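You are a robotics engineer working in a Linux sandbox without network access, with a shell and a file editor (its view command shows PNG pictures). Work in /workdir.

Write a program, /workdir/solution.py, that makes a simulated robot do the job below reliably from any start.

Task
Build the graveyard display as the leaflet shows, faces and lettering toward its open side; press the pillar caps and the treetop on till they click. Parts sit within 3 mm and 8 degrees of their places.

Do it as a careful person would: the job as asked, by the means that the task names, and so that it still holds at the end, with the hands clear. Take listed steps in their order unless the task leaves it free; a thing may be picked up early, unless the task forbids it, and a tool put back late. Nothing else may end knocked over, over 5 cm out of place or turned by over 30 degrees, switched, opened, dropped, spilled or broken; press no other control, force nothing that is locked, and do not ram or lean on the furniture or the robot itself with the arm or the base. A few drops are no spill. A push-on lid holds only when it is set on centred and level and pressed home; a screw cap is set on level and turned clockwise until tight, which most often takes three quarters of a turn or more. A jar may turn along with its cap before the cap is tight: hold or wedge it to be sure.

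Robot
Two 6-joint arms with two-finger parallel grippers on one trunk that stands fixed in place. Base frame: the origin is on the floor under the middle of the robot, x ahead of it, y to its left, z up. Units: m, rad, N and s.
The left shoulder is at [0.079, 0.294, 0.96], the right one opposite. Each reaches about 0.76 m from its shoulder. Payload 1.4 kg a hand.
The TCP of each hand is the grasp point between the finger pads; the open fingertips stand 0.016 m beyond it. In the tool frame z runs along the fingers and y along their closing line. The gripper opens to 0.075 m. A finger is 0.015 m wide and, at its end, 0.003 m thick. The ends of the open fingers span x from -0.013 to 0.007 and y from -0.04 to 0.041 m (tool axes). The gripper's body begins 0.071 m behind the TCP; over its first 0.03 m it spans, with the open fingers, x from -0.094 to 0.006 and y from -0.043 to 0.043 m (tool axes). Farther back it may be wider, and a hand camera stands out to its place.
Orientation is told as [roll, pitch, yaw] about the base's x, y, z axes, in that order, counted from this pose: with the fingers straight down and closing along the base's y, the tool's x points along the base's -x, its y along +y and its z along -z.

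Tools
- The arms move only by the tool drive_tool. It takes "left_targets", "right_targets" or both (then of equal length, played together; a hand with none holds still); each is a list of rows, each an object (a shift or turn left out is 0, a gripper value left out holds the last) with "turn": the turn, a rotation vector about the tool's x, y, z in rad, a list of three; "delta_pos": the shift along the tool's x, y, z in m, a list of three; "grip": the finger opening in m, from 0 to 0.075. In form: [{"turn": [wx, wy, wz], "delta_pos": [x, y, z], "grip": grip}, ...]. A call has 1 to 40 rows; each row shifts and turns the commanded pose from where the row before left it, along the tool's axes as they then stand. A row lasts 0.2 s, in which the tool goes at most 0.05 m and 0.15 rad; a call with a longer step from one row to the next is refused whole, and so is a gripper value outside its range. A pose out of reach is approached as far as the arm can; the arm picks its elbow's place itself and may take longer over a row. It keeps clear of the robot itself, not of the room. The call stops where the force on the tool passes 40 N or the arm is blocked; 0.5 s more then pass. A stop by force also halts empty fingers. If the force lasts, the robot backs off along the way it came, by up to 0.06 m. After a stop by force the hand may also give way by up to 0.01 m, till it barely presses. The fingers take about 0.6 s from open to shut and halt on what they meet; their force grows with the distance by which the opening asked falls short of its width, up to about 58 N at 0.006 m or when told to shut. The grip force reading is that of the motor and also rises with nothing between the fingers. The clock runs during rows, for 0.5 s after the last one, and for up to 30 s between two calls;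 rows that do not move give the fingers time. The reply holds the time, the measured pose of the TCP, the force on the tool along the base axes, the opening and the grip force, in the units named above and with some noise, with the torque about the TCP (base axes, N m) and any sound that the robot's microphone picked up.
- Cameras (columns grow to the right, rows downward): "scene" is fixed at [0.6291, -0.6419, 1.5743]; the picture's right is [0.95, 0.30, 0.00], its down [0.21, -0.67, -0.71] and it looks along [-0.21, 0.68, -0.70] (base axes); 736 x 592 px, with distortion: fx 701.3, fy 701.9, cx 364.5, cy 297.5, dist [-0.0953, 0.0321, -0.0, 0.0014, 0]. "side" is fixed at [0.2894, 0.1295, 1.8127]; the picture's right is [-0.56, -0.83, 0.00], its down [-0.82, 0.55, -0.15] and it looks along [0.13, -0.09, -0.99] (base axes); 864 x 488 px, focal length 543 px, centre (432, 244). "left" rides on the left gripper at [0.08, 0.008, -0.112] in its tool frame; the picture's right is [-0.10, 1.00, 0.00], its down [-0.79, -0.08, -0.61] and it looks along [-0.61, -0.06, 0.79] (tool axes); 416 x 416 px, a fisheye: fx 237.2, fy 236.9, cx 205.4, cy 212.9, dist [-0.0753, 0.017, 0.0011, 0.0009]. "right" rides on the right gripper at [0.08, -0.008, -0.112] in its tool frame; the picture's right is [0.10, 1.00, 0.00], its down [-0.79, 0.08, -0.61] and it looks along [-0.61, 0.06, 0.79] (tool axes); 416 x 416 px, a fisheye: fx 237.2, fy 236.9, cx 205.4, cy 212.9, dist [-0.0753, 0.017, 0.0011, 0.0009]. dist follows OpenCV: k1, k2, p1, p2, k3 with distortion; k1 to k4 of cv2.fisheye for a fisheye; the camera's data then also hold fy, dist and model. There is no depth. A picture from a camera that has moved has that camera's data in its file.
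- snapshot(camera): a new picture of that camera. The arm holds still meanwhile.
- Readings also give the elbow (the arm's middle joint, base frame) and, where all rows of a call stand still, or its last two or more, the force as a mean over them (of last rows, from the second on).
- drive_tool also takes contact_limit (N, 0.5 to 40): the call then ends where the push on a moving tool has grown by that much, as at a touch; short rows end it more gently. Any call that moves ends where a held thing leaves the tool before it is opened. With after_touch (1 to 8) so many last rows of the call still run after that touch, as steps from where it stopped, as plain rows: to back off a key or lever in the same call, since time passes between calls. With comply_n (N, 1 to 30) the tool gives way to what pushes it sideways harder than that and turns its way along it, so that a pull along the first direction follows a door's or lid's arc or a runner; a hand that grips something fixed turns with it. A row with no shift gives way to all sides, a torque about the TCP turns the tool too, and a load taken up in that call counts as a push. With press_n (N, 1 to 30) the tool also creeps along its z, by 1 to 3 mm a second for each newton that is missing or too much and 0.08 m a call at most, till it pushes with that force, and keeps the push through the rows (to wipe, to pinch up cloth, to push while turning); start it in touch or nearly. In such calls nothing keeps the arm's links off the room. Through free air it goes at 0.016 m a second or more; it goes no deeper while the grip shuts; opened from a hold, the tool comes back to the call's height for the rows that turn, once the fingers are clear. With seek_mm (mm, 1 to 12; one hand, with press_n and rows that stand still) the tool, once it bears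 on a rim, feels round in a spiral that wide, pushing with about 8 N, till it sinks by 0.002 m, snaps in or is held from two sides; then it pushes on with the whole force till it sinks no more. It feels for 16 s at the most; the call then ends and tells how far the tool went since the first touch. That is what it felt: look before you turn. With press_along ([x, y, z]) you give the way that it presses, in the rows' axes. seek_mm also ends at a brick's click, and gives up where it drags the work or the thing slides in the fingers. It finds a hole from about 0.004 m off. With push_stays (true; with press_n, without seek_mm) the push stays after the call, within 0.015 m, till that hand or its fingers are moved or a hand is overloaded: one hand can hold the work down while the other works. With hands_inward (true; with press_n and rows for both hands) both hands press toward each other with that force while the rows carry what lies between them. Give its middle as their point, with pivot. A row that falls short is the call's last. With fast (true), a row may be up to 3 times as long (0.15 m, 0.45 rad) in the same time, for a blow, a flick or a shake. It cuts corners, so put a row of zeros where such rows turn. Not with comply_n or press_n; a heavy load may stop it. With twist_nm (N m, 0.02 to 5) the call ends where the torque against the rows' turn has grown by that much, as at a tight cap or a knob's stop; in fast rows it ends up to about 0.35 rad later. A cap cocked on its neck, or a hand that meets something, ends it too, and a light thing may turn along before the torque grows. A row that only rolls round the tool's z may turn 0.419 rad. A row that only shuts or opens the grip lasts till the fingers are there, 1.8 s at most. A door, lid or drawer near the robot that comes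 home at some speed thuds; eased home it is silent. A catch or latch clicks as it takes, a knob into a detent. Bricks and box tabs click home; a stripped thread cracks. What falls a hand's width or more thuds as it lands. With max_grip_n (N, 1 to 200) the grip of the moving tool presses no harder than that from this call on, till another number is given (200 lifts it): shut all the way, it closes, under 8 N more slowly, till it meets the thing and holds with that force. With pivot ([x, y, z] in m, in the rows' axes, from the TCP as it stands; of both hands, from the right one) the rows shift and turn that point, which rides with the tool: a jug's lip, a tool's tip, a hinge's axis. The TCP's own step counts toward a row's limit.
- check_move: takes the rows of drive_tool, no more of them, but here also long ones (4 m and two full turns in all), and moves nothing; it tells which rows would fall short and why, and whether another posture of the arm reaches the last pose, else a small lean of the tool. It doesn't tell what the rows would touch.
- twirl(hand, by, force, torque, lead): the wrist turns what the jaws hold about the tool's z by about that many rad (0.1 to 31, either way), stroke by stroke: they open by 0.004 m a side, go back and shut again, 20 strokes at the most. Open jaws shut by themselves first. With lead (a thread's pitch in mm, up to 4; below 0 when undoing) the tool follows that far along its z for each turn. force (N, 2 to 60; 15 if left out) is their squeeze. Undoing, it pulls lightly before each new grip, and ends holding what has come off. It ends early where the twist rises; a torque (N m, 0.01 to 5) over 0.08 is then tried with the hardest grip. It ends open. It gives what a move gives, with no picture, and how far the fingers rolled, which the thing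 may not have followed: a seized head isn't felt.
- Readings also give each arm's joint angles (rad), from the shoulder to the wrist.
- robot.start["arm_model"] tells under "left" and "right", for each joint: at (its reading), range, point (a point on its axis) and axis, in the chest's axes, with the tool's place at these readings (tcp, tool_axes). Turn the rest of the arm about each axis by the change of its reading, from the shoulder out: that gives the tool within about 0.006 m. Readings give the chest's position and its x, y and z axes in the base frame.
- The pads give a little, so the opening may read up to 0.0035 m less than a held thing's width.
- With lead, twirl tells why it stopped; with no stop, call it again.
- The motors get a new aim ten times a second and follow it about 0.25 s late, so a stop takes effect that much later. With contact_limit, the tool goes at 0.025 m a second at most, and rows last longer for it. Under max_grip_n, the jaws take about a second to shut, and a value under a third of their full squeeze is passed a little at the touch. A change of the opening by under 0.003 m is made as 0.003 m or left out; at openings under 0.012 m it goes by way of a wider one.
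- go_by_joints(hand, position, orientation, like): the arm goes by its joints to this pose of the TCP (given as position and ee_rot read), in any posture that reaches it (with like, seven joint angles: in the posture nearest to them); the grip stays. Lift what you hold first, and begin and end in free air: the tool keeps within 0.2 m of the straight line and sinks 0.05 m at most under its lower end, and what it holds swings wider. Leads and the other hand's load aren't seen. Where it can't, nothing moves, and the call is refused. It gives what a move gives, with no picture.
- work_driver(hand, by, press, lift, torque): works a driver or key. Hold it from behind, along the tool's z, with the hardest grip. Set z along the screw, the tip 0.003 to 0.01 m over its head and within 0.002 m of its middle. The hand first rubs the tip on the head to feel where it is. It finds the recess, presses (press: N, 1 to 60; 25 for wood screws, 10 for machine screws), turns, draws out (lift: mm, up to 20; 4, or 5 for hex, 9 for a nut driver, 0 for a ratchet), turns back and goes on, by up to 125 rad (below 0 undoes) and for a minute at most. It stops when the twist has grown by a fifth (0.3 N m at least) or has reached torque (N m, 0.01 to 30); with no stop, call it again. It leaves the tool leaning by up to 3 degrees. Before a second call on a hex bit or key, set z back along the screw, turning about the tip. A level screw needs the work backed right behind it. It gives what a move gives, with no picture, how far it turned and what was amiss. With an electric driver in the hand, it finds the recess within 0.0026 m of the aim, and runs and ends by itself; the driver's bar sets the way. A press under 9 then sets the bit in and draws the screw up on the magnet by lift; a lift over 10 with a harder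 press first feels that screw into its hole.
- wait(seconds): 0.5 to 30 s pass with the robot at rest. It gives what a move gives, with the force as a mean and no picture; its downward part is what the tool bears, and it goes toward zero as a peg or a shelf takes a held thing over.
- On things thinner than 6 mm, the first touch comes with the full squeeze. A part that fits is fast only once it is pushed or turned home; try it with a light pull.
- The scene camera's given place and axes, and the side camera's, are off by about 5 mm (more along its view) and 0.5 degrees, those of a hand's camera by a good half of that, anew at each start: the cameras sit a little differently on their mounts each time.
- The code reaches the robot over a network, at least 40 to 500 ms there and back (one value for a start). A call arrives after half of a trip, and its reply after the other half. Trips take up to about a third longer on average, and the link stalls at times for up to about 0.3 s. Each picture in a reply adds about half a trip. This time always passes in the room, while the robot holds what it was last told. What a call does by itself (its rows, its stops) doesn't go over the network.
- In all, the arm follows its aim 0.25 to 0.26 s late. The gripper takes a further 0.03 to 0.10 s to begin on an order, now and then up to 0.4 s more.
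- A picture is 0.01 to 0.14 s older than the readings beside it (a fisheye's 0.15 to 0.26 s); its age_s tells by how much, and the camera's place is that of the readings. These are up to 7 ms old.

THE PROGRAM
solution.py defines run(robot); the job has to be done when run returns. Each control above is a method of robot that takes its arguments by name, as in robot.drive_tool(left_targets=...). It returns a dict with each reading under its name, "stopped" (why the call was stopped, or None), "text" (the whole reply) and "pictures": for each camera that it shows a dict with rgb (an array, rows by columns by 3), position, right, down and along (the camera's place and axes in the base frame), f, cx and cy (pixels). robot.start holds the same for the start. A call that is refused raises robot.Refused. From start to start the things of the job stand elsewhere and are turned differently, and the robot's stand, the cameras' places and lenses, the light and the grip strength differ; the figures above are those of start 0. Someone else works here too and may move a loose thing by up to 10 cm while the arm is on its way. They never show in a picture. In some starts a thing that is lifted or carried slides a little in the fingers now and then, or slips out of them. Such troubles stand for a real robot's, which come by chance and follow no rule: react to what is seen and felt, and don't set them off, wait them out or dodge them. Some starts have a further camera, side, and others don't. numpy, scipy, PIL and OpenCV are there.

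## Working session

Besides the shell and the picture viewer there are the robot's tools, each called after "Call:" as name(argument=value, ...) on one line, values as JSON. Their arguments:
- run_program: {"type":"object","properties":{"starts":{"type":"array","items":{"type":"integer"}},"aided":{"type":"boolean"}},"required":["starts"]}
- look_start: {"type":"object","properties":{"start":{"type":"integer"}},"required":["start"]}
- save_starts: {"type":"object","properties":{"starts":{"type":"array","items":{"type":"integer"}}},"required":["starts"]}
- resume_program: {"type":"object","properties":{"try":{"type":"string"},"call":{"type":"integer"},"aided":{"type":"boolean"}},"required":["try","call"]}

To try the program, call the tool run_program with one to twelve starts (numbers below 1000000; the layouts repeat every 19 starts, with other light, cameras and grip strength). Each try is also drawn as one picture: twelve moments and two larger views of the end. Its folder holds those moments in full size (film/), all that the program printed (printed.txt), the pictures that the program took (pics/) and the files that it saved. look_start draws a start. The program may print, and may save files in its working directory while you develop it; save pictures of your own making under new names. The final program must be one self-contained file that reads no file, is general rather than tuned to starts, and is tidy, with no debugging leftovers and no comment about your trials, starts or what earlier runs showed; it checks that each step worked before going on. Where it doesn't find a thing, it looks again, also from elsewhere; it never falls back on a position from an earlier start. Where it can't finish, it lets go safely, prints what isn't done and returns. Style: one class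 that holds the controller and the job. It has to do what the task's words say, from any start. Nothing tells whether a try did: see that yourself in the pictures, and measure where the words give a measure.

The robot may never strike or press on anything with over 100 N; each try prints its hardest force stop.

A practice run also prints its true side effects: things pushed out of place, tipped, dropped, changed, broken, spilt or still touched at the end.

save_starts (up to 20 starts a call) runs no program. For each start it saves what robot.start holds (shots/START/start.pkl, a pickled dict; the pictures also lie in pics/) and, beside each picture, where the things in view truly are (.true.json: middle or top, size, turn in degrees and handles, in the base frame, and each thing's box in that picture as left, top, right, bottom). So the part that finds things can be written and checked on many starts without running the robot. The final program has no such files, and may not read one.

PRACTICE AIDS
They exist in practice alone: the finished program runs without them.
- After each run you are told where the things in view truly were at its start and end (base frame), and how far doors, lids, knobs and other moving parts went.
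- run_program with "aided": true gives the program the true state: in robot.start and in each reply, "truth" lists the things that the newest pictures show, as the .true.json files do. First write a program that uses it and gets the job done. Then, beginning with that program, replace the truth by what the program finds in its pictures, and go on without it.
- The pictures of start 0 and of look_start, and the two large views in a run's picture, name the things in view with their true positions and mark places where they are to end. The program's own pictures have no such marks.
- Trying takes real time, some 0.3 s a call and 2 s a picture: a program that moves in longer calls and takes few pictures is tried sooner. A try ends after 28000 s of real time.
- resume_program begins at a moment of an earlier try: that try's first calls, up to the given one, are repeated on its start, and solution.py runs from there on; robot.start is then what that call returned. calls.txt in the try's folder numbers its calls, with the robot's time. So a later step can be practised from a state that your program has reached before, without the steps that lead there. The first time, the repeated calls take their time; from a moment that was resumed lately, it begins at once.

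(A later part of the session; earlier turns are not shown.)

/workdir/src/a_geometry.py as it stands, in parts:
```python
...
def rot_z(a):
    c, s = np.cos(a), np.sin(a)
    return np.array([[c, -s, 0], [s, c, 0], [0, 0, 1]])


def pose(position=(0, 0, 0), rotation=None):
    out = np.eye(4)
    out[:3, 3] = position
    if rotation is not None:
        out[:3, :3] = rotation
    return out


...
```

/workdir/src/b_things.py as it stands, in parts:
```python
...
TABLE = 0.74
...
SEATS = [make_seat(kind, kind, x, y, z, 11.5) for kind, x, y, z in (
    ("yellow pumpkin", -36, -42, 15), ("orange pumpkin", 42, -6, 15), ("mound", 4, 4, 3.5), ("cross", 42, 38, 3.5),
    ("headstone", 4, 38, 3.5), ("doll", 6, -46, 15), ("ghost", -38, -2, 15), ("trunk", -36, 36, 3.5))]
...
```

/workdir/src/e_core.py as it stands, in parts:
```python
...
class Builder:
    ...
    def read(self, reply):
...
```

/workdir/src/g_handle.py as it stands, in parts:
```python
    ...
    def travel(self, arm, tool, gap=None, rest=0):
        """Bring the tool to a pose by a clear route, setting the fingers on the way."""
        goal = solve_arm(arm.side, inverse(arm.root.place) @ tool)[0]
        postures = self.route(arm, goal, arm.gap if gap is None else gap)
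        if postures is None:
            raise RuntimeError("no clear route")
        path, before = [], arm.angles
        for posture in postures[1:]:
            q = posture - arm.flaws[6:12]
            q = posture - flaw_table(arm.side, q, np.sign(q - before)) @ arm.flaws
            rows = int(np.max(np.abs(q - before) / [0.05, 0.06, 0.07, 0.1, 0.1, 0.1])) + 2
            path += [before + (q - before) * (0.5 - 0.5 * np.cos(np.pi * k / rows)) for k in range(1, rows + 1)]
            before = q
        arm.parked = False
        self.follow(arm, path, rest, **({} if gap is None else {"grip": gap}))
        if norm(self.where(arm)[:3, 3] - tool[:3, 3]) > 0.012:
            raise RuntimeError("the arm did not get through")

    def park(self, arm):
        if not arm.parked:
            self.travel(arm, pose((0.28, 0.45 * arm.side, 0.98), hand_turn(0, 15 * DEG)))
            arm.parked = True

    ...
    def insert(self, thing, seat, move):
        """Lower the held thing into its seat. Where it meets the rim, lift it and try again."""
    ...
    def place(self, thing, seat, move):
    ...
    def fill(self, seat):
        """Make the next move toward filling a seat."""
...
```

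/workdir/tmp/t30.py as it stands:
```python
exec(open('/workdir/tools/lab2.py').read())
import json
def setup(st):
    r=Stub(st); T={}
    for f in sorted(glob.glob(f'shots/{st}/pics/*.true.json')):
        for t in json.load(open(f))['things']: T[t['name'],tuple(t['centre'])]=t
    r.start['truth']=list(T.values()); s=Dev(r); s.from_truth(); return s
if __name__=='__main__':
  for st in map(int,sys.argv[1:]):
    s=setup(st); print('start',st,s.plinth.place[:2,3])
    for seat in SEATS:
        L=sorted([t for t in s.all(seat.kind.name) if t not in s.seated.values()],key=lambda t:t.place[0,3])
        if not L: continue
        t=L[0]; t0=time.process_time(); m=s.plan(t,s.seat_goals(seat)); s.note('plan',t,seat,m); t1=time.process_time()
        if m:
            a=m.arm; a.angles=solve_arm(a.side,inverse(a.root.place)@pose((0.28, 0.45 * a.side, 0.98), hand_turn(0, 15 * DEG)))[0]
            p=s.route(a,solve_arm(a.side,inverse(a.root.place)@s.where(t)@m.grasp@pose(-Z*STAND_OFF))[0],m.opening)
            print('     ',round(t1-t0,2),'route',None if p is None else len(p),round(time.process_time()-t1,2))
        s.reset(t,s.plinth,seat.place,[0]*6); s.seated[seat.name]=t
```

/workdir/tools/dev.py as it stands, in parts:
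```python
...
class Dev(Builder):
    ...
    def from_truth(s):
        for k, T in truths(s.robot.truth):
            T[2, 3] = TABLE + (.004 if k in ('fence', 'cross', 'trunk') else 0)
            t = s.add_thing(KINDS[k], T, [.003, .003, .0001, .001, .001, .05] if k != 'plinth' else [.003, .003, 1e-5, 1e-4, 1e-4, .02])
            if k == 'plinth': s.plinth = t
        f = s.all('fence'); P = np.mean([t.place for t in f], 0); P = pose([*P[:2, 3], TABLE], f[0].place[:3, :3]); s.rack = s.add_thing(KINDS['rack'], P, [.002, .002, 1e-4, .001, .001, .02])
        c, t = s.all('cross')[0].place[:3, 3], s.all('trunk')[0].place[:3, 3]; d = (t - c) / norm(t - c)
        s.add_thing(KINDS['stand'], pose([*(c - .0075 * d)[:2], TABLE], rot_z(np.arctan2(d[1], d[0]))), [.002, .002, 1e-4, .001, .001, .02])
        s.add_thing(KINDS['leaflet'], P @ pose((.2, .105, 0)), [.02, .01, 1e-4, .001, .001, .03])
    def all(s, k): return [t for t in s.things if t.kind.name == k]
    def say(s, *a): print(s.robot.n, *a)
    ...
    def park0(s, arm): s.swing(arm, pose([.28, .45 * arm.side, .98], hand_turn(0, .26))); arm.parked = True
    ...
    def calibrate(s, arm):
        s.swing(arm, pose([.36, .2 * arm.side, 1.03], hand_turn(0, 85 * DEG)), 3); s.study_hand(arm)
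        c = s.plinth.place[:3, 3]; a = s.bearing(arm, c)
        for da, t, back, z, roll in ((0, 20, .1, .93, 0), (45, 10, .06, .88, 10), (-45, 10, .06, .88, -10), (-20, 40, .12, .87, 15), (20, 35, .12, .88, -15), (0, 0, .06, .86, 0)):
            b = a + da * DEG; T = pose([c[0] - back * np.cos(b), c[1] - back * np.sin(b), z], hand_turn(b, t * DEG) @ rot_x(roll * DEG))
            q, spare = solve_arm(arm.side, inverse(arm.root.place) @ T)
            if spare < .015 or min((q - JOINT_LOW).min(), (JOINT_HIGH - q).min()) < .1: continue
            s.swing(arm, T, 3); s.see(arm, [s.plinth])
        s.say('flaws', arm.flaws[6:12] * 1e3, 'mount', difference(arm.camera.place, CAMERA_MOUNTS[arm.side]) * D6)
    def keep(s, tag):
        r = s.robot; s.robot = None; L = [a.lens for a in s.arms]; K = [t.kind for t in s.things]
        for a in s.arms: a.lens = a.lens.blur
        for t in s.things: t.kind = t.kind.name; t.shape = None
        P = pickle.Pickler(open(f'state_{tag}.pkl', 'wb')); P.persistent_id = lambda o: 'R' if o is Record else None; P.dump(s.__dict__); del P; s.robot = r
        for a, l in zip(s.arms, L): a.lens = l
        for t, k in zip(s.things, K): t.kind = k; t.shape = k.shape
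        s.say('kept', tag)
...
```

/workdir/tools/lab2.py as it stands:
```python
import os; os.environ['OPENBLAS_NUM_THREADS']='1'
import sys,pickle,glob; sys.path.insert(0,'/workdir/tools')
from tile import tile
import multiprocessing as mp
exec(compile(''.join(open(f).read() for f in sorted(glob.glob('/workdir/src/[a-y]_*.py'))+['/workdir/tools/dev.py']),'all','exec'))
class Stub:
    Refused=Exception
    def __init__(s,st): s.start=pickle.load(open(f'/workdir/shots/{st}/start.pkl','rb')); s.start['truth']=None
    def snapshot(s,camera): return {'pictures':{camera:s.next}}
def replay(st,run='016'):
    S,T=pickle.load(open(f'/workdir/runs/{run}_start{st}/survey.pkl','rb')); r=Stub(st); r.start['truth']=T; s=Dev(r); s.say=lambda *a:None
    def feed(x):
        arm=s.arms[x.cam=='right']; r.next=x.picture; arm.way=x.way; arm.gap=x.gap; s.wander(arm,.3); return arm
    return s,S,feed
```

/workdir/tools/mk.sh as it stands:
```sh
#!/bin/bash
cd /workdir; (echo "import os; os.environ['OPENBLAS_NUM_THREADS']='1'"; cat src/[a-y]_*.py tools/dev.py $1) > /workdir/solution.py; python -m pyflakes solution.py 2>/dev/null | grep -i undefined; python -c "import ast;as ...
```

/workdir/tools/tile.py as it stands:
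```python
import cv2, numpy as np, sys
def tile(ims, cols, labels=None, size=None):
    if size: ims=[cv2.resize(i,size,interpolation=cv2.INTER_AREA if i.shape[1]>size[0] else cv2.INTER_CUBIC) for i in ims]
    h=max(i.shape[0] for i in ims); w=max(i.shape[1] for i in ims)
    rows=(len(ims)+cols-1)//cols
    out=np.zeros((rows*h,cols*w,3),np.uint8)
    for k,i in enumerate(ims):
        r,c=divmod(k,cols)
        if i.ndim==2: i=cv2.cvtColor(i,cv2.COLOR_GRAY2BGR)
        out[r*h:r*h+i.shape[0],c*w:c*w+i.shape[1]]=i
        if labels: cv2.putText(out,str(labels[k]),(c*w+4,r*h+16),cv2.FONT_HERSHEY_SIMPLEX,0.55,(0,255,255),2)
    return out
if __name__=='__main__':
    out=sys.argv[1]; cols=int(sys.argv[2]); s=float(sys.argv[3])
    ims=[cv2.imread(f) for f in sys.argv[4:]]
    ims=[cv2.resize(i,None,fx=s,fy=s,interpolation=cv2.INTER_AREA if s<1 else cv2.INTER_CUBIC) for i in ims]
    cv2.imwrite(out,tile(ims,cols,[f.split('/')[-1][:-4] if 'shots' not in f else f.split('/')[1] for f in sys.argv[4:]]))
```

View /workdir/shots/1/pics/000_scene.png

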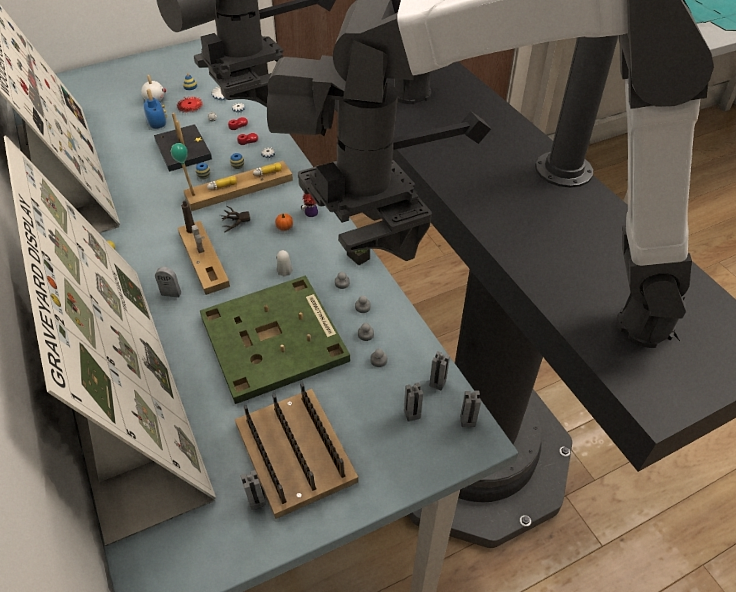

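```bash
cd /workdir && ls shots/1/pics && python tmp/t30.py 1 && cat tmp/e7.py
```

```text
000_left.json
000_left.png
000_left.true.json
000_right.json
000_right.png
000_right.true.json
000_scene.json
000_scene.png
000_scene.true.json
000_side.json
000_side.png
000_side.true.json
start 1 [0.46 0.02]
0 PLAN t0 cpu1 yellow pumpkin [ 0.64 -0.27] NONE
0 PLAN t0 cpu1 orange pumpkin [ 0.35 -0.2 ] right cost 0.9 final True tilts 0 0 w30 z11 lean False
      0.44 route 2 0.02
0 PLAN t0 cpu2 mound [ 0.28 -0.07] left cost 5.4 final False tilts 0 0 w24 z18 lean False
      0.72 route 2 0.02
0 PLAN t0 cpu2 cross [ 0.5  -0.19] right cost 0.8 final True tilts 20 20 w28 z42 lean False
      0.16 route 3 0.08
0 PLAN t0 cpu2 headstone [ 0.57 -0.13] right cost 1.3 final True tilts 30 30 w10 z42 lean False
      0.1 route 3 0.09
0 PLAN t0 cpu3 doll [ 0.3  -0.21] right cost 0.6 final True tilts 0 0 w23 z16 lean False
      0.43 route 3 0.15
0 PLAN t0 cpu4 ghost [ 0.39 -0.1 ] left cost 0.8 final True tilts 10 10 w23 z20 lean False
      0.72 route 3 0.11
0 PLAN t0 cpu4 trunk [ 0.5  -0.24] right cost 1.0 final True tilts 30 30 w14 z54 lean False
      0.15 route 3 0.09
0 PLAN t0 cpu4 back left pillar [0.28 0.26] left cost 0.8 final True tilts 10 10 w18 z37 lean False
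      0.15 route 2 0.02
0 PLAN t0 cpu4 back right pillar [0.28 0.19] right cost 1.4 final True tilts 30 30 w18 z49 lean False
      0.25 route 2 0.02
0 PLAN t0 cpu5 front left pillar [0.34 0.22] left cost 0.4 final True tilts 0 0 w18 z37 lean False
      0.13 route 2 0.13
0 PLAN t0 cpu5 front right pillar [0.56 0.24] left cost 0.8 final True tilts 20 20 w18 z49 lean False
      0.14 route 2 0.02
0 PLAN t0 cpu5 back fence [0.46 0.2 ] left cost 1.3 final True tilts 30 30 w4 z38 lean False
      0.2 route 2 0.02
0 PLAN t0 cpu5 left fence [0.5 0.2] left cost 0.6 final True tilts 10 10 w4 z38 lean False
      0.14 route 2 0.02
0 PLAN t0 cpu5 right fence [0.54 0.2 ] left cost 1.0 final True tilts 20 20 w4 z38 lean False
      0.14 route 2 0.02
def run(robot):
    s=Dev(robot); s.from_truth(); L,R=s.arms; out=[]
    s.park(L); s.calibrate(R); s.park(R); s.calibrate(L); s.keep('cal')
    B=s.all('rack')[0].place
    def shot(arm,tag):
        v=s.snapshot(arm); out.append(Record(tag=tag,cam=arm.name,image=v.image.astype(np.uint8),pose=v.pose,usable=v.usable,mount=arm.camera.place,gap=arm.gap,
            arms=[(a.root.place,a.angles+flaw_table(a.side,a.angles,a.way)@a.flaws,a.gap) for a in s.arms]))
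    def go(arm,T):
        q,spare=solve_arm(arm.side,inverse(arm.root.place)@T); m=min((q-JOINT_LOW).min(),(JOINT_HIGH-q).min())
        if spare<.012 or m<.06: return False
        r=s.swing(arm,T,3)
        if extra(r): print(extra(r))
        return True
    def ring(arm,p,tag,z,specs):
        a=s.bearing(arm,p); n=0
        for da,t,back in specs:
            b=a+da*DEG; T=pose([p[0]-back*np.cos(b),p[1]-back*np.sin(b),z],hand_turn(b,t*DEG))
            if go(arm,T): shot(arm,tag); n+=1
        print(tag,n)
    cap=apply(B,[.18,-.182,0]); tree=apply(B,[.445,-.07,0]); doll=s.all('doll')[0].place[:3,3]
    ring(L,cap,'cap',.80,[(0,0,.01),(-50,10,.02),(50,10,.02),(20,35,.04),(-20,35,.04)])
    s.swing(L,shifted(s.where(L),[0,0,.08])); s.park(L)
    s.swing(R,pose([tree[0]-.03,tree[1],.9],hand_turn(0,.3)))
    ring(R,tree,'tree',.82,[(0,0,.02),(40,0,.02),(80,0,.02),(105,0,.02),(-40,0,.02),(-80,0,.02),(-105,0,.02),(0,-10,-.02),(10,30,.05),(-30,30,.05)])
    ring(R,doll,'doll',.815,[(0,0,.01),(50,0,.01),(100,0,.01),(-50,0,.01),(-100,0,.01),(0,25,.02),(-60,25,.02)])
    s.swing(R,pose([.3,-.25,.9],hand_turn(0,.3)))
    go(R,pose([.36,-.16,1.0],hand_turn(60*DEG,70*DEG)))
    for yaw,t in ((0,20),(-60,20),(70,20),(-30,70)):
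        if go(L,pose([.42,.12,.93],hand_turn(yaw*DEG,t*DEG))):
            shot(R,'arm'); p=s.robot.snapshot(camera='scene')['pictures']['scene']; out[-1].scene=p
    pickle.dump((out,s.robot.truth,B,[(t.kind.name,s.where(t)) for t in s.things]),open('close.pkl','wb'))
```

```bash
cd /workdir && python - <<'E'
import re
p='tools/dev.py'; t=open(p).read()
t=t.replace("f = s.all('fence'); P = np.mean([t.place for t in f], 0); P = pose([*P[:2, 3], TABLE], f[0].place[:3, :3]); s.rack",
"f = s.all('fence'); P = np.mean([t.place for t in f], 0); P = pose([*P[:2, 3], TABLE], f[0].place[:3, :3] @ rot_z(np.pi * (f[0].place[1, 0] > 0))); s.rack")
t=t.replace("        s.say('flaws'","        arm.parked = False\n        s.say('flaws'")
open(p,'w').write(t)
E
cat > tmp/e8.py <<'E'
def run(robot):
    s=Dev(robot); s.from_truth(); L,R=s.arms
    s.park0(L); s.calibrate(R); s.park0(R); s.calibrate(L); s.keep('cal')
    for seat in SEATS[:15]:
        for k in range(4):
            if seat.name in s.seated: break
            try: s.fill(seat)
            except RuntimeError as e:
                s.say('FAILED',e)
                if any(a.held for a in s.arms): s.keep('stuck'); return
                if 'no way' in str(e): break
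        s.keep(seat.name.replace(' ','_'))
    s.park(L); s.park(R); s.keep('fenced')
    pickle.dump(s.robot.log,open('log.pkl','wb'))
E
tools/mk.sh tmp/e8.py
```

```text
(no output)
```

Call:
run_program(starts=[1,3,12], aided=true)

```text
start 1: the program ran to its end; ended at 232 s after 126 calls; force stops 0; side effects: yard mound is still touched; picture: runs/018_start1/film.png
truly, at the start (base frame, m): display plinth middle [0.456, 0.021, 0.753], turned -91.0 degrees; stone pillar middle [0.563, 0.245, 0.772], turned 86.0 degrees; stone pillar middle [0.279, 0.262, 0.772], turned -115.0 degrees; stone pillar middle [0.284, 0.193, 0.772], turned 37.0 degrees; stone pillar middle [0.339, 0.22, 0.772], turned 169.0 degrees; fence panel middle [0.535, 0.205, 0.766], turned -90.0 degrees; fence panel middle [0.497, 0.205, 0.766], turned -90.0 degrees; fence panel middle [0.459, 0.205, 0.766], turned -90.0 degrees; headstone middle [0.567, -0.131, 0.767], turned 146.0 degrees; stone cross middle [0.5, -0.191, 0.773], turned -90.0 degrees; tree trunk middle [0.5, -0.245, 0.78], turned -90.0 degrees; moss mound middle [0.275, -0.075, 0.753], turned -167.0 degrees; orange model pumpkin middle [0.354, -0.195, 0.755], turned -104.0 degrees; yellow model pumpkin middle [0.636, -0.271, 0.752], turned 127.0 degrees; model ghost middle [0.391, -0.1, 0.76], turned 51.0 degrees; tiny doll middle [0.3, -0.212, 0.762], turned 9.0 degrees
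truly, at the end (base frame, m): display plinth middle [0.456, 0.021, 0.753], turned -91.0 degrees; stone pillar middle [0.563, 0.245, 0.772], turned 86.0 degrees; stone pillar middle [0.279, 0.262, 0.772], turned -115.0 degrees; stone pillar middle [0.284, 0.193, 0.772], turned 37.0 degrees; stone pillar middle [0.339, 0.22, 0.772], turned 169.0 degrees; fence panel middle [0.535, 0.205, 0.766], turned -90.0 degrees; fence panel middle [0.497, 0.205, 0.766], turned -90.0 degrees; fence panel middle [0.459, 0.205, 0.766], turned -90.0 degrees; headstone middle [0.567, -0.131, 0.767], turned 146.0 degrees; stone cross middle [0.5, -0.191, 0.773], turned -90.0 degrees; tree trunk middle [0.5, -0.245, 0.78], turned -90.0 degrees; moss mound middle [0.459, 0.006, 0.782], turned -77.0 degrees; orange model pumpkin middle [0.45, -0.026, 0.774], turned -65.0 degrees; yellow model pumpkin middle [0.636, -0.271, 0.752], turned 127.0 degrees; model ghost middle [0.391, -0.1, 0.76], turned 51.0 degrees; tiny doll middle [0.3, -0.212, 0.762], turned 9.0 degrees
 [ 0.28 -0.07] left cost 5.8 final False tilts 0 0 w24 z18 lean False
51   mound q0.15 s2.4
55   landed [-1.03 -0.83 -0.76 -0.03  0.    0.02]
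56   grip 23.0 of 24.0, 53.9 N
59   mound q0.13 s1.5 [-1.11 -0.   27.49]
63   mound q0.14 s2.3
63 PLAN t125 cpu6 mound [0.39 0.18] left cost 3.4 final True tilts 3 0 w32 z18 lean False
65   mound q0.15 s3.9
67   landed [-0.42  1.02 -1.08  0.08  0.2  -0.09]
68   grip 31.1 of 32.0, 54.3 N
72   plinth q0.09 s2.7
72   mound q0.15 s1.8 [-1.53  0.   27.45]
74   try [ 5.02 -3.7   7.57] aside [0. 0.] F [-0.6  0.2  0.6]
76   try [-3.34  1.31 -0.88] aside [-2.01  1.48] F [ 1.1 -0.1  2. ]
78   try [-1.29  0.47 -1.61] aside [0.56 0.09] F [-0.4 -0.3  5.3]
80   try [-0.45  0.52 -1.54] aside [ 0.6  -0.22] F [ 0.7 -0.9  5. ]
82   plinth q0.08 s1.5
82   mound q0.19 s5.9 [-1.69 -0.07 27.16]
83   try [0.68 0.61 3.85] aside [ 0.35 -0.19] F [ 1.7 -0.9  2.7]
85   try [ 0.62 -1.46  3.47] aside [-0.18 -0.13] F [-1.2  1.1  5.9]
87   try [ 0.38 -0.7   3.36] aside [-0.51  0.74] F [-0.1 -0.4  6.5]
89   try [-1.27 -0.1   5.08] aside [-0.36  0.46] F [-0.7  1.1  7.5]
91   plinth q0.07 s1.2
91   mound q0.17 s3.2 [ 5.76  1.69 19.55]
92   try [ 5.6  -4.08  5.17] aside [0.66 0.5 ] F [ 1.9 -1.9  7.6]
94   try [ 3.67 -4.57  6.75] aside [-1.75  1.78] F [-1.1  0.9 -0.3]
96   try [ 0.74 -0.22  4.35] aside [-1.69  3.08] F [-3.2  0.8  3.4]
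98   try [-0.3   0.15  4.14] aside [-1.13  1.37] F [-1.6  0.6  3.2]
100   plinth q0.09 s2.8
100   mound q0.16 s2.9 [ 2.33  1.96 20.95]
101   try [-2.99  0.27  3.31] aside [-1.17  0.12] F [-3.   1.9  1.3]
103   try [ 2.38 -4.42  3.42] aside [ 1.31 -0.63] F [-0.9  0.5  2.8]
105   try [-3.79  1.46  2.82] aside [-0.21  1.49] F [-0.3  0.3  8.4]
107   try [-2.24 -0.31  3.46] aside [2.58 0.11] F [-1.2 -0.7  6.4]
109   plinth q0.08 s1.1
109   mound q0.18 s4.0 [ 2.37  1.91 21.05]
110   try [ 2.45 -3.9   2.19] aside [ 0.62 -0.13] F [-3.8  3.2  5.1]
112   try [ 2.59 -3.02  2.42] aside [-0.44  1.93] F [0.  0.8 1.9]
114   try [-0.79  0.02  2.94] aside [-0.89  2.87] F [-3.   1.6  1.8]
116   try [ 1.01 -1.47  2.65] aside [ 0.14 -0.19] F [-1.1  1.6  2.4]
118   plinth q0.08 s0.8
118   mound q0.21 s6.5 [ 1.92  1.72 21.46]
119   try [-3.14  8.22 10.6 ] aside [-0.8   0.66] F [0.4 1.  5. ]
121   try [-2.34  2.33 10.15] aside [ 0.46 -2.78] F [-2.6  3.3  7.2]
123   try [-2.46  1.91  9.99] aside [ 1.32 -0.92] F [-1.9  3.   8.3]
125   try [-1.48  1.94  9.97] aside [ 1.02 -1.97] F [-2.8  3.2  7.5]
126 FAILED the mound does not go in
126 kept stuck

start 3: the program crashed; ended at 694 s after 379 calls; force stops 0; side effects: none; picture: runs/018_start3/film.png
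truly, at the start (base frame, m): display plinth middle [0.494, 0.046, 0.753], turned -89.0 degrees; stone pillar middle [0.405, 0.186, 0.772], turned -5.0 degrees; stone pillar middle [0.285, 0.21, 0.772], turned -171.0 degrees; stone pillar middle [0.321, 0.288, 0.772], turned -166.0 degrees; stone pillar middle [0.267, 0.292, 0.772], turned 152.0 degrees; fence panel middle [0.535, 0.255, 0.766], turned -90.0 degrees; fence panel middle [0.497, 0.255, 0.766], turned -90.0 degrees; fence panel middle [0.459, 0.255, 0.766], turned -90.0 degrees; headstone middle [0.425, -0.131, 0.767], turned 92.0 degrees; stone cross middle [0.5, -0.141, 0.773], turned -90.0 degrees; tree trunk middle [0.5, -0.195, 0.78], turned -90.0 degrees; moss mound middle [0.274, -0.113, 0.753], turned -52.0 degrees; orange model pumpkin middle [0.325, -0.113, 0.755], turned -89.0 degrees; yellow model pumpkin middle [0.403, -0.198, 0.752], turned -156.0 degrees; model ghost middle [0.368, -0.076, 0.76], turned -90.0 degrees; tiny doll middle [0.572, -0.122, 0.762], turned -49.0 degrees
truly, at the end (base frame, m): display plinth middle [0.493, 0.045, 0.753], turned -89.0 degrees; stone pillar middle [0.405, 0.186, 0.772], turned -5.0 degrees; stone pillar middle [0.285, 0.21, 0.772], turned -171.0 degrees; stone pillar middle [0.321, 0.288, 0.772], turned -166.0 degrees; stone pillar middle [0.261, 0.28, 0.772], turned 156.0 degrees; fence panel middle [0.535, 0.255, 0.766], turned -90.0 degrees; fence panel middle [0.497, 0.255, 0.766], turned -90.0 degrees; fence panel middle [0.459, 0.255, 0.766], turned -90.0 degrees; headstone middle [0.531, 0.042, 0.771], turned -88.0 degrees; stone cross middle [0.532, 0.004, 0.773], turned -89.0 degrees; tree trunk middle [0.504, 0.069, 0.763],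 turned -68.0 degrees; moss mound middle [0.497, 0.041, 0.757], turned -89.0 degrees; orange model pumpkin middle [0.487, 0.004, 0.771], turned 96.0 degrees; yellow model pumpkin middle [0.451, 0.081, 0.768], turned -74.0 degrees; model ghost middle [0.491, 0.084, 0.776], turned -103.0 degrees; tiny doll middle [0.444, 0.038, 0.778], turned -82.0 degrees

331 FAILED the fingers did not get the pillar
331 PLAN t626 cpu28 front left pillar [0.27 0.3 ] left cost 0.8 final True tilts 20 20 w18 z49 lean False
333   pillar q0.17 s1.2
337   landed [ 0.18 -1.56 -1.02 -0.26  0.2   0.18]
338   grip 0.0 of 18.0, 39.3 N
340 FAILED the fingers did not get the pillar
340 PLAN t638 cpu28 front left pillar [0.27 0.3 ] left cost 0.8 final True tilts 20 20 w18 z49 lean False
342   pillar q0.18 s1.1
344   landed [-0.61 -1.33  0.16 -0.3   0.38  0.13]
345   grip 0.0 of 18.0, 39.7 N
347 FAILED the fingers did not get the pillar
347 kept front_left_pillar
347 PLAN t648 cpu29 front right pillar [0.27 0.3 ] left cost 3.0 final False tilts 20 20 w18 z37 lean False
349   pillar q0.13 s1.3
351   landed [-1.7  -0.27  0.1  -0.27  0.55 -0.2 ]
352   grip 0.0 of 18.0, 39.6 N
354 FAILED the fingers did not get the pillar
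354 PLAN t658 cpu30 front right pillar [0.27 0.3 ] left cost 3.0 final False tilts 20 20 w18 z37 lean False
356   pillar q0.14 s1.5
362   landed [-1.46 -2.35  0.36 -0.57  0.32  0.  ]
363   grip 0.0 of 18.0, 39.3 N
365 FAILED the fingers did not get the pillar
365 PLAN t674 cpu30 front right pillar [0.27 0.3 ] left cost 3.0 final False tilts 20 20 w18 z37 lean False
367   pillar q0.12 s1.1
369   landed [-1.15 -1.17 -0.05 -0.25  0.41  0.3 ]
370   grip 0.0 of 18.0, 39.4 N
372 FAILED the fingers did not get the pillar
372 PLAN t684 cpu31 front right pillar [0.27 0.3 ] left cost 3.0 final False tilts 20 20 w18 z37 lean False
374   pillar q0.13 s1.1
376   landed [-1.02 -1.44 -0.57 -0.66  0.25  0.21]
377   grip 0.0 of 18.0, 39.5 N
379 FAILED the fingers did not get the pillar
379 kept front_right_pillar
Traceback (most recent call last):
  File "solution.py", line 1655, in run
    try: s.fill(seat)
         ~~~~~~^^^^^^
  File "solution.py", line 1546, in fill
    move = self.plan(thing, self.seat_goals(seat))
                            ~~~~~~~~~~~~~~~^^^^^^
  File "solution.py", line 1540, in seat_goals
    return [self.seat_pose(seat) @ pose(rotation=rot_z(yaw)) for yaw in yaws]
            ~~~~~~~~~~~~~~^^^^^^
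  File "solution.py", line 1476, in seat_pose
    tops = [apply(self.where(self.seated[name]), (0, 0, 0.06)) for name in seat.on]
                             ~~~~~~~~~~~^^^^^^
KeyError: 'back left pillar'

start 12: the program ran to its end; ended at 275 s after 150 calls; force stops 0; side effects: none; picture: runs/018_start12/film.png
truly, at the start (base frame, m): display plinth middle [0.452, 0.124, 0.753], turned -89.0 degrees; stone pillar middle [0.404, 0.416, 0.772], turned 75.0 degrees; stone pillar middle [0.309, 0.263, 0.772], turned -4.0 degrees; stone pillar middle [0.606, 0.354, 0.772], turned -170.0 degrees; stone pillar middle [0.35, 0.243, 0.772], turned 163.0 degrees; fence panel middle [0.535, 0.305, 0.766], turned -90.0 degrees; fence panel middle [0.497, 0.305, 0.766], turned -90.0 degrees; fence panel middle [0.459, 0.305, 0.766], turned -90.0 degrees; headstone middle [0.521, -0.247, 0.767], turned 119.0 degrees; stone cross middle [0.5, -0.091, 0.773], turned -90.0 degrees; tree trunk middle [0.5, -0.145, 0.78], turned -90.0 degrees; moss mound middle [0.573, 0.123, 0.753], turned -12.0 degrees; orange model pumpkin middle [0.377, -0.045, 0.755], turned 12.0 degrees; yellow model pumpkin middle [0.571, 0.043, 0.752], turned -152.0 degrees; model ghost middle [0.304, -0.001, 0.76], turned -12.0 degrees; tiny doll middle [0.314, 0.182, 0.762], turned -76.0 degrees
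truly, at the end (base frame, m): display plinth middle [0.452, 0.124, 0.753], turned -89.0 degrees; stone pillar middle [0.404, 0.416, 0.772], turned 75.0 degrees; stone pillar middle [0.309, 0.263, 0.772], turned -4.0 degrees; stone pillar middle [0.606, 0.354, 0.772], turned -170.0 degrees; stone pillar middle [0.35, 0.243, 0.772], turned 163.0 degrees; fence panel middle [0.535, 0.305, 0.766], turned -90.0 degrees; fence panel middle [0.497, 0.305, 0.766], turned -90.0 degrees; fence panel middle [0.459, 0.305, 0.766], turned -90.0 degrees; headstone middle [0.521, -0.247, 0.767], turned 119.0 degrees; stone cross middle [0.523, 0.101, 0.76], turned 117.0 degrees; tree trunk middle [0.5, -0.145, 0.78], turned -90.0 degrees; moss mound middle [0.456, 0.12, 0.757], turned 90.0 degrees; orange model pumpkin middle [0.284, -0.058, 0.755], turned 17.0 degrees; yellow model pumpkin middle [0.409, 0.16, 0.768], turned -58.0 degrees; model ghost middle [0.304, -0.001, 0.76], turned -12.0 degrees; tiny doll middle [0.314, 0.182, 0.762], turned -76.0 degrees
  -0.69]
87 kept mound
87 PLAN t164 cpu12 cross [ 0.5  -0.09] right cost 1.2 final True tilts 30 30 w28 z42 lean False
90   cross q0.29 s4.2
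92   landed [-0.39  0.68 -0.51  0.15  0.22 -0.2 ]
93   grip 27.1 of 28.0, 50.5 N
97   plinth q0.10 s4.9
97   cross q0.30 s5.6 [20.62 -0.   46.05]
98   try [1.68 0.07 0.13] aside [0. 0.] F [1.1 1.5 1.8]
100   try [-0.22  1.73  0.54] aside [-0.67 -0.03] F [ 0.5 -0.2  6.4]
102   try [ 1.57  1.39 -0.44] aside [-0.26 -0.78] F [-1.5 -0.6  5.1]
104   try [ 1.19  1.77 -0.11] aside [-0.76 -0.92] F [-0.7 -0.2  5. ]
106   plinth q0.14 s2.1
106   cross q0.35 s3.9 [20.64 -0.46 46.07]
107   try [0.68 2.41 0.74] aside [-0.6 -1.1] F [0.5 1.2 4.9]
109   try [1.81 1.24 0.77] aside [-0.5  -1.47] F [-1.2 -0.1  4.6]
111   try [1.77 1.17 0.78] aside [-0.59 -1.64] F [ 0.1 -0.7  4.6]
113   try [0.56 1.65 0.67] aside [-1.   -1.54] F [-0.3  0.   5.5]
115   plinth q0.15 s1.1
115   cross q0.35 s3.9 [20.9  -0.62 44.49]
116   try [2.5  3.58 1.24] aside [-1.2  -0.62] F [-1.  -0.8  0.8]
118   try [2.31 3.73 1.31] aside [-0.97 -1.29] F [-1.3  0.1  3.9]
120   try [3.42 3.29 1.39] aside [-1.69 -1.78] F [0.4 0.4 3.7]
122   try [1.37 3.46 1.04] aside [-1.8  -2.01] F [0.1 0.6 4.2]
124   plinth q0.14 s0.7
124   cross q0.27 s3.9 [21.14 -0.62 43.52]
125   try [ 2.93 -0.96 -1.52] aside [-0.9  -1.56] F [1.7 2.4 1.4]
127   try [ 0.26  2.24 -1.5 ] aside [-1.08  0.53] F [-0.7 -1.7  3.4]
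129   try [ 1.09  2.47 -1.82] aside [ 0.18 -0.85] F [-0.8 -0.1  3.9]
131   try [ 1.29  1.58 -1.73] aside [ 0.06 -2.14] F [-0.8  0.   4.8]
133   plinth q0.15 s1.7
133   cross q0.72 s12.0 [22.54 -0.   44.29]
134   try [ 1.6   2.16 -1.78] aside [-1.62 -0.73] F [-0.2 -0.4  3.3]
136   try [ 0.08  0.79 -1.64] aside [-1.91 -0.94] F [-0.1 -1.2  2.6]
138   try [ 0.03  2.65 -1.47] aside [-1.29 -0.66] F [ 0.  -1.   4.3]
140   try [ 1.15  2.19 -1.96] aside [ 0.4  -0.45] F [-0.6  0.2  4. ]
142   plinth q0.15 s1.3
142   cross q0.66 s10.6 [22.58  0.02 44.27]
143   try [-0.48  0.04 -1.66] aside [-0.4  -0.69] F [-0.7 -1.4  4.4]
145   try [ 2.38  1.89 -1.8 ] aside [-0.13  0.06] F [ 0.4 -0.4  3.7]
147   try [-0.24  2.14 -1.52] aside [-1.69 -0.08] F [-1.4 -1.8  4.2]
149   try [ 2.21  0.54 -1.83] aside [-0.3  -1.41] F [-1.4 -0.1  4. ]
150   ! stopped in row 4 (right hand): the held thing left the tool; the commanded pose is now the measured one ['stopped in row 4 (right hand): the held thing left the tool; the commanded pose is now the measured one']
150 FAILED the cross does not go in
150 kept stuck
```

```bash
cd /workdir && head -150 runs/018_start3/printed.txt | cut -c1-150
```

```text
5 see right plinth q0.05 s2.0
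7 see right plinth q0.05 s2.0
9 see right plinth q0.05 s1.9
11 see right plinth q0.05 s1.4
13 see right plinth q0.06 s1.1
13 flaws [-2.93  0.01  4.27 26.1  15.84  2.46] mount [-1.78  0.02  0.66 -0.02 -0.27 -0.07]
18 see left plinth q0.08 s3.2
20 see left plinth q0.07 s2.0
22 see left plinth q0.09 s1.3
24 see left plinth q0.10 s1.7
26 see left plinth q0.08 s2.0
28 see left plinth q0.07 s2.3
28 flaws [-12.74   2.78  -1.14  52.28 -13.14  13.38] mount [-0.92  0.97 -1.14  0.24  0.07  0.3 ]
28 kept cal
28 PLAN t50 cpu3 yellow pumpkin [ 0.4 -0.2] right cost 3.2 final True tilts 10 10 w23 z8 lean False
31   yellow pumpkin q0.18 s3.0
37   landed [ 0.05  0.58  0.63 -0.09  0.03 -0.01]
38   grip 21.4 of 23.0, 51.3 N
42   plinth q0.05 s1.8
42   yellow pumpkin q0.65 s3.9 [-1.56 -0.   17.22]
44   try [ -0.55  -0.95 -10.21] aside [0. 0.] F [0.6 1.5 2.5]
45   down [-0.45 -0.42  1.01] aside [0. 0.] F [ 0.1 -1.6  1.8]
48   plinth q0.05 s3.6
48   yellow pumpkin q0.23 s1.4
48   PLACED yellow pumpkin [ 0.75  1.47  6.28  0.66 -0.25 -0.17]
48 kept yellow_pumpkin
48 PLAN t91 cpu5 orange pumpkin [ 0.33 -0.11] left cost 1.3 final True tilts 0 0 w30 z11 lean False
51   orange pumpkin q0.30 s4.5
57   landed [-1.37  1.23 -0.07  0.12  0.05 -0.17]
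58   grip 28.3 of 30.0, 50.5 N
63   plinth q0.08 s3.1
63   orange pumpkin q0.25 s1.2 [-0.46  0.   20.06]
65   try [-1.59 -0.24  2.06] aside [0. 0.] F [-1.2  2.3  4.8]
67   try [ 1.21 -2.03  2.31] aside [0.64 0.1 ] F [ 0.2 -0.8  6.9]
69   try [ 2.96 -3.66  1.25] aside [-0.13  0.77] F [ 0.3 -0.4  5.6]
71   try [ 0.53  2.11 -8.09] aside [-1.32  1.83] F [-0.4 -0.5  3.1]
72   down [0.64 1.21 3.11] aside [-1.32  1.83] F [ 0.8 -0.3  4.8]
75   plinth q0.08 s2.1
75   orange pumpkin q0.34 s3.7
75   PLACED orange pumpkin [-1.78  0.91  4.97 -2.31 -0.56 -0.23]
75 kept orange_pumpkin
75 PLAN t150 cpu7 mound [ 0.27 -0.11] right cost 5.9 final False tilts 20 20 w32 z18 lean False
78   mound q0.11 s2.0
80   landed [-0.7  -0.83 -0.09 -0.23  0.22 -0.29]
81   grip 31.3 of 32.0, 50.8 N
84   mound q0.15 s4.2 [-6.88  0.   27.12]
88   mound q0.17 s5.6
88 PLAN t178 cpu8 mound [0.34 0.01] left cost 5.9 final True tilts 11 0 w32 z18 lean False
91   mound q0.21 s6.4
97   landed [-0.28  2.   -0.44  0.55  0.15  0.07]
98   grip 32.2 of 32.0, 51.2 N
102   plinth q0.14 s3.0
102   mound q0.20 s2.9 [-1.97  0.   28.31]
104   try [ 0.42  0.64 -8.22] aside [0. 0.] F [ 0.7 -0.7  0.3]
105   down [-0.52 -0.16  0.1 ] aside [0. 0.] F [ 2.1 -0.4  4.9]
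108   plinth q0.12 s2.9
108   mound q0.19 s1.6
108   PLACED mound [ 0.81 -0.    0.28  0.12 -0.85  0.56]
108 kept mound
108 PLAN t219 cpu9 cross [ 0.5  -0.14] right cost 1.1 final True tilts 30 30 w28 z42 lean False
111   cross q0.08 s3.0
113   landed [ 0.6  -0.32  0.54 -0.01 -0.1   0.17]
114   grip 27.6 of 28.0, 50.9 N
118   plinth q0.12 s10.2
118   cross q0.09 s2.7 [21.04 -0.   46.62]
120   try [1.97 2.22 0.29] aside [0. 0.] F [0.1 0.3 2.6]
122   try [3.25 0.11 0.33] aside [-0.79 -0.89] F [0.2 0.3 4. ]
124   try [ 0.21 -0.49 -0.4 ] aside [-1.55 -0.51] F [-1.2 -0.7  5. ]
126   try [2.59 1.81 0.62] aside [-0.72 -0.14] F [1.4 1.5 7.6]
128   plinth q0.16 s9.2
128   cross q0.08 s1.2 [19.88  1.15 46.64]
129   try [ 1.52  1.13 -5.04] aside [-1.57 -0.5 ] F [0.  0.1 0.6]
130   down [1.79 1.29 0.08] aside [-1.57 -0.5 ] F [-1.3 -0.6  1.9]
133   plinth q0.17 s4.0
133   cross q0.08 s1.5
133   PLACED cross [-0.46  2.11  0.73  0.26 -0.81 -1.35]
133 kept cross
133 PLAN t267 cpu12 headstone [ 0.42 -0.13] right cost 3.4 final False tilts 0 0 w10 z28 lean False
135   headstone q0.18 s5.5
141   landed [-0.28 -1.01 12.04 -0.09 -0.03 -0.1 ]
142   grip 9.2 of 10.0, 50.7 N
145   headstone q0.15 s3.0 [-3.36  0.   39.19]
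149   headstone q0.05 s1.1
149 PLAN t302 cpu13 headstone [ 0.33 -0.  ] left cost 1.1 final True tilts 20 20 w10 z42 lean False
152   headstone q0.09 s2.5
154   landed [-0.89  0.31 -0.75  0.22  0.07 -0.04]
155   grip 9.2 of 10.0, 51.0 N
159   plinth q0.15 s1.5
159   headstone q0.13 s3.5 [13.04  0.   49.52]
161   try [-0.03 -0.73 -1.  ] aside [0. 0.] F [ 2.4 -0.1  6.1]
163   try [ 0.1  -1.28 -1.26] aside [0.01 0.29] F [ 2.7 -1.   7.9]
165   try [-3.17  2.3  -1.45] aside [0.04 0.7 ] F [ 0.5 -1.1  7.2]
167   try [ 0.18 -0.62 -1.63] aside [ 1.35 -0.41] F [ 0.6 -0.1  4.5]
169   plinth q0.15 s1.5
169   headstone q0.14 s1.9 [12.9  -0.17 49.87]
170   try [ 2.88 -2.35  0.65] aside [0.35 0.24] F [ 0.6 -0.7  4.9]
172   try [-0.33 -0.75 -1.59] aside [-1.26  1.36] F [ 3.4 -0.5  3.7]
174   try [-2.55  0.1   0.3 ] aside [-0.21  1.09] F [ 2.  -1.   7.9]
176   try [-0.79 -0.42 -1.82] aside [0.68 0.39] F [-3.8  1.1  3.1]
178   plinth q0.16 s1.0
178   headstone q0.14 s2.5 [12.82 -0.22 49.99]
179   try [-0.27 -1.35 -2.3 ] aside [0.61 0.29] F [-0.3  0.8  4.9]
181   try [-0.53 -0.89 -2.48] aside [0.39 1.02] F [-3.   1.1  2.2]
183   try [-0.38 -0.27 -9.97] aside [1.11 1.4 ] F [-0.5 -1.   1.2]
184   down [-0.58 -1.01 -0.28] aside [1.11 1.4 ] F [ 2.5 -1.1  4.5]
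187   plinth q0.17 s1.4
187   headstone q0.06 s1.4
187   PLACED headstone [ 1.38 -0.87 -0.78 -0.54  0.84 -0.37]
187 kept headstone
187 PLAN t374 cpu16 doll [ 0.57 -0.12] right cost 1.3 final True tilts 30 30 w23 z16 lean False
190   doll q0.42 s1.3
196   landed [ 2.79  1.33  1.98  0.07 -0.54  0.22]
197   grip 19.8 of 23.0, 50.6 N
201   plinth q0.14 s4.9
201   doll q0.44 s2.0 [10.92  0.   24.13]
202   try [ -0.15  -1.54 -10.39] aside [0. 0.] F [-0.7 -1.5 -0.5]
203   down [-0.15 -1.54  1.11] aside [0. 0.] F [0.1 0.6 2.6]
206   plinth q0.21 s3.6
206   doll q0.47 s0.8
206   PLACED doll [ 1.14 -1.22  1.33 -1.77  0.73  4.03]
206 kept doll
206 PLAN t412 cpu19 ghost [ 0.37 -0.08] left cost 0.8 final True tilts 20 20 w23 z20 lean False
209   ghost q0.05 s2.5
213   landed [-0.03 -1.41  1.07 -0.2   0.02 -0.38]
214   grip 20.2 of 23.0, 51.0 N
218   plinth q0.26 s4.3
218   ghost q0.25 s7.5 [11.64  0.   29.  ]
220   try [ 0.45 -1.   -6.33] aside [0. 0.] F [-0.3 -0.3  0.1]
221   down [ 0.13 -0.85  1.27] aside [0. 0.] F [-0.3 -0.2  4.2]
224   plinth q0.23 s7.6
224   ghost q0.20 s2.2
224   PLACED ghost [-1.44 -1.14  3.97 -1.14  0.58 -0.78]
224 kept ghost
224 PLAN t453 cpu20 trunk [ 0.5 -0.2] right cost 1.4 final True tilts 30 30 w14 z54 lean False
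227   trunk q0.17 s5.2
229   landed [ 1.32  0.63  0.76  0.3  -0.27 -0.18]
230   grip 12.2 of 14.0, 50.6 N
234   plinth q0.26 s4.6
234   trunk q0.17 s3.4 [28.23  0.   56.88]
236   try [-0.17  0.33 -3.83] aside [0. 0.] F [-0.1 -1.4  4.4]
237   down [-0.3   0.68  7.29] aside [0. 0.] F [-2.1 -2.1  3.9]
240   plinth q0.32 s3.4
240   trunk q0.65 s11.4
240   PLACED trunk [-0.2  -1.36  7.79 -0.07 -0.08  0.11]
240 kept trunk
240 PLAN t490 cpu23 back left pillar [0.27 0.29] left cost 1.0 final True tilts 20 20 w18 z49 lean False
243   pillar q0.25 s2.3
249   landed [-0.49 -2.08 -2.02 -0.48 -0.11  0.17]
250   grip 0.0 of 18.0, 37.4 N
252 FAILED the fingers did not get the pillar
```

View /workdir/runs/018_start3/film.png

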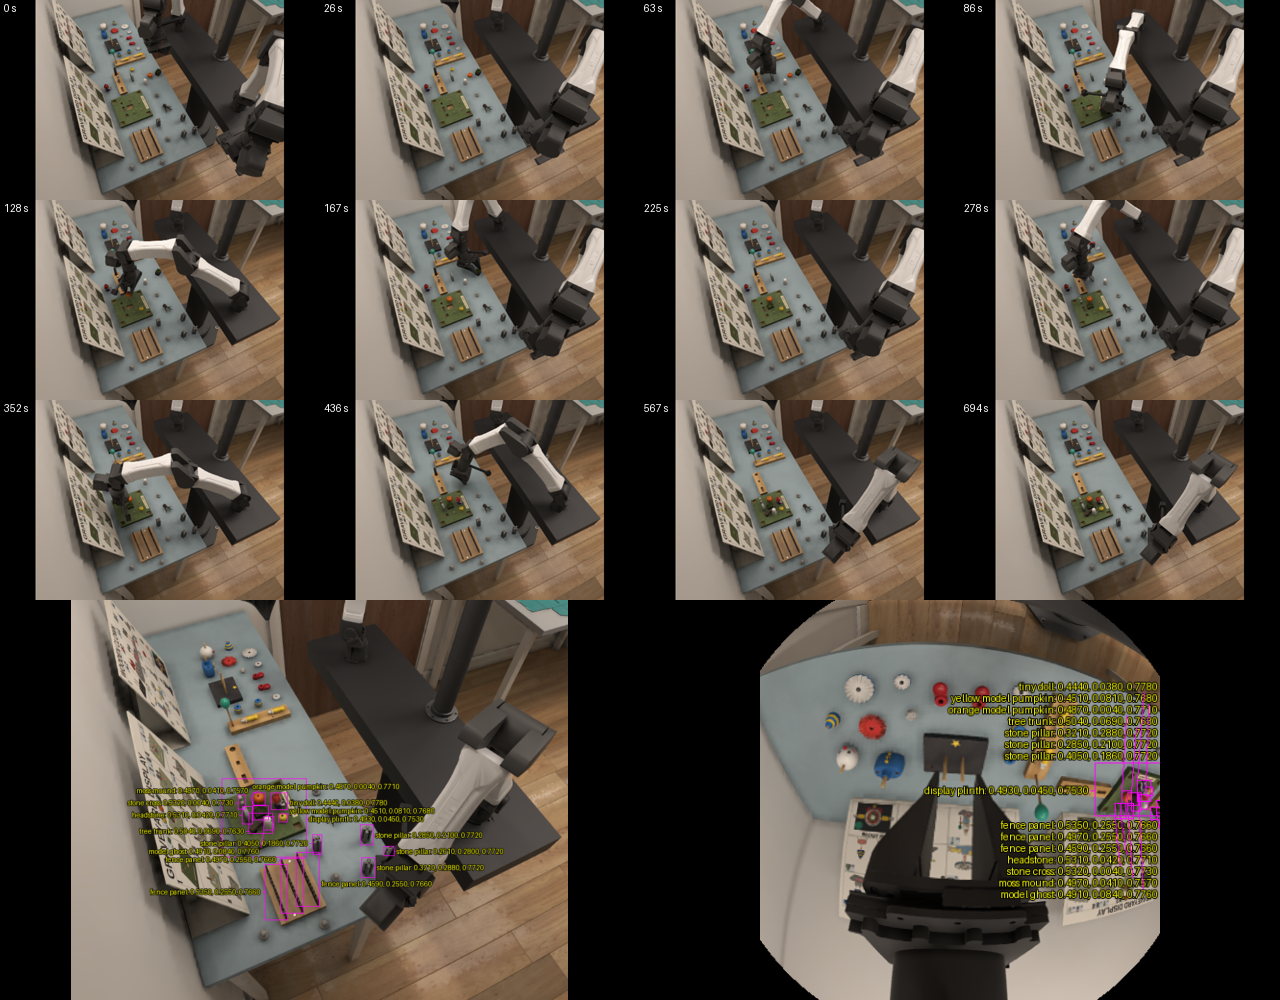

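```bash
cd /workdir/runs/018_start3 && python - <<'E'
import sys; sys.path.insert(0,'/workdir/tools')
from tile import tile; import cv2,glob
fs=['031_yellow','042_yellow','048_yellow','051_orange','063_orange','075_orange','190_doll','201_doll','218_ghost','224_ghost','234_trunk','240_trunk','243_pillar','333_pillar']
ims=[cv2.imread(f+'.png') for f in fs]
ims=[cv2.resize(i,None,fx=min(700/i.shape[1],260/i.shape[0]),fy=min(700/i.shape[1],260/i.shape[0]),interpolation=cv2.INTER_AREA) for i in ims]
cv2.imwrite('/workdir/tmp/a.png',tile(ims,2,fs))
E
cat /workdir/shots/3/pics/000_scene.true.json | python -c "
import json,sys
for t in json.load(sys.stdin)['things']: print(t['name'],t['size'],t['centre'])"
```

```text
display plinth [0.168, 0.168, 0.027] [0.494, 0.046, 0.753]
stone pillar [0.018, 0.018, 0.065] [0.405, 0.186, 0.772]
stone pillar [0.018, 0.018, 0.065] [0.285, 0.21, 0.772]
stone pillar [0.018, 0.018, 0.065] [0.321, 0.288, 0.772]
stone pillar [0.018, 0.018, 0.065] [0.267, 0.292, 0.772]
fence panel [0.125, 0.004, 0.044] [0.535, 0.255, 0.766]
fence panel [0.125, 0.004, 0.044] [0.497, 0.255, 0.766]
fence panel [0.125, 0.004, 0.044] [0.459, 0.255, 0.766]
headstone [0.03, 0.01, 0.055] [0.425, -0.131, 0.767]
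stone cross [0.028, 0.008, 0.058] [0.5, -0.141, 0.773]
tree trunk [0.016, 0.016, 0.071] [0.5, -0.195, 0.78]
moss mound [0.024, 0.032, 0.027] [0.274, -0.113, 0.753]
orange model pumpkin [0.03, 0.03, 0.029] [0.325, -0.113, 0.755]
yellow model pumpkin [0.023, 0.023, 0.024] [0.403, -0.198, 0.752]
model ghost [0.024, 0.024, 0.039] [0.368, -0.076, 0.76]
tiny doll [0.023, 0.028, 0.045] [0.572, -0.122, 0.762]
```

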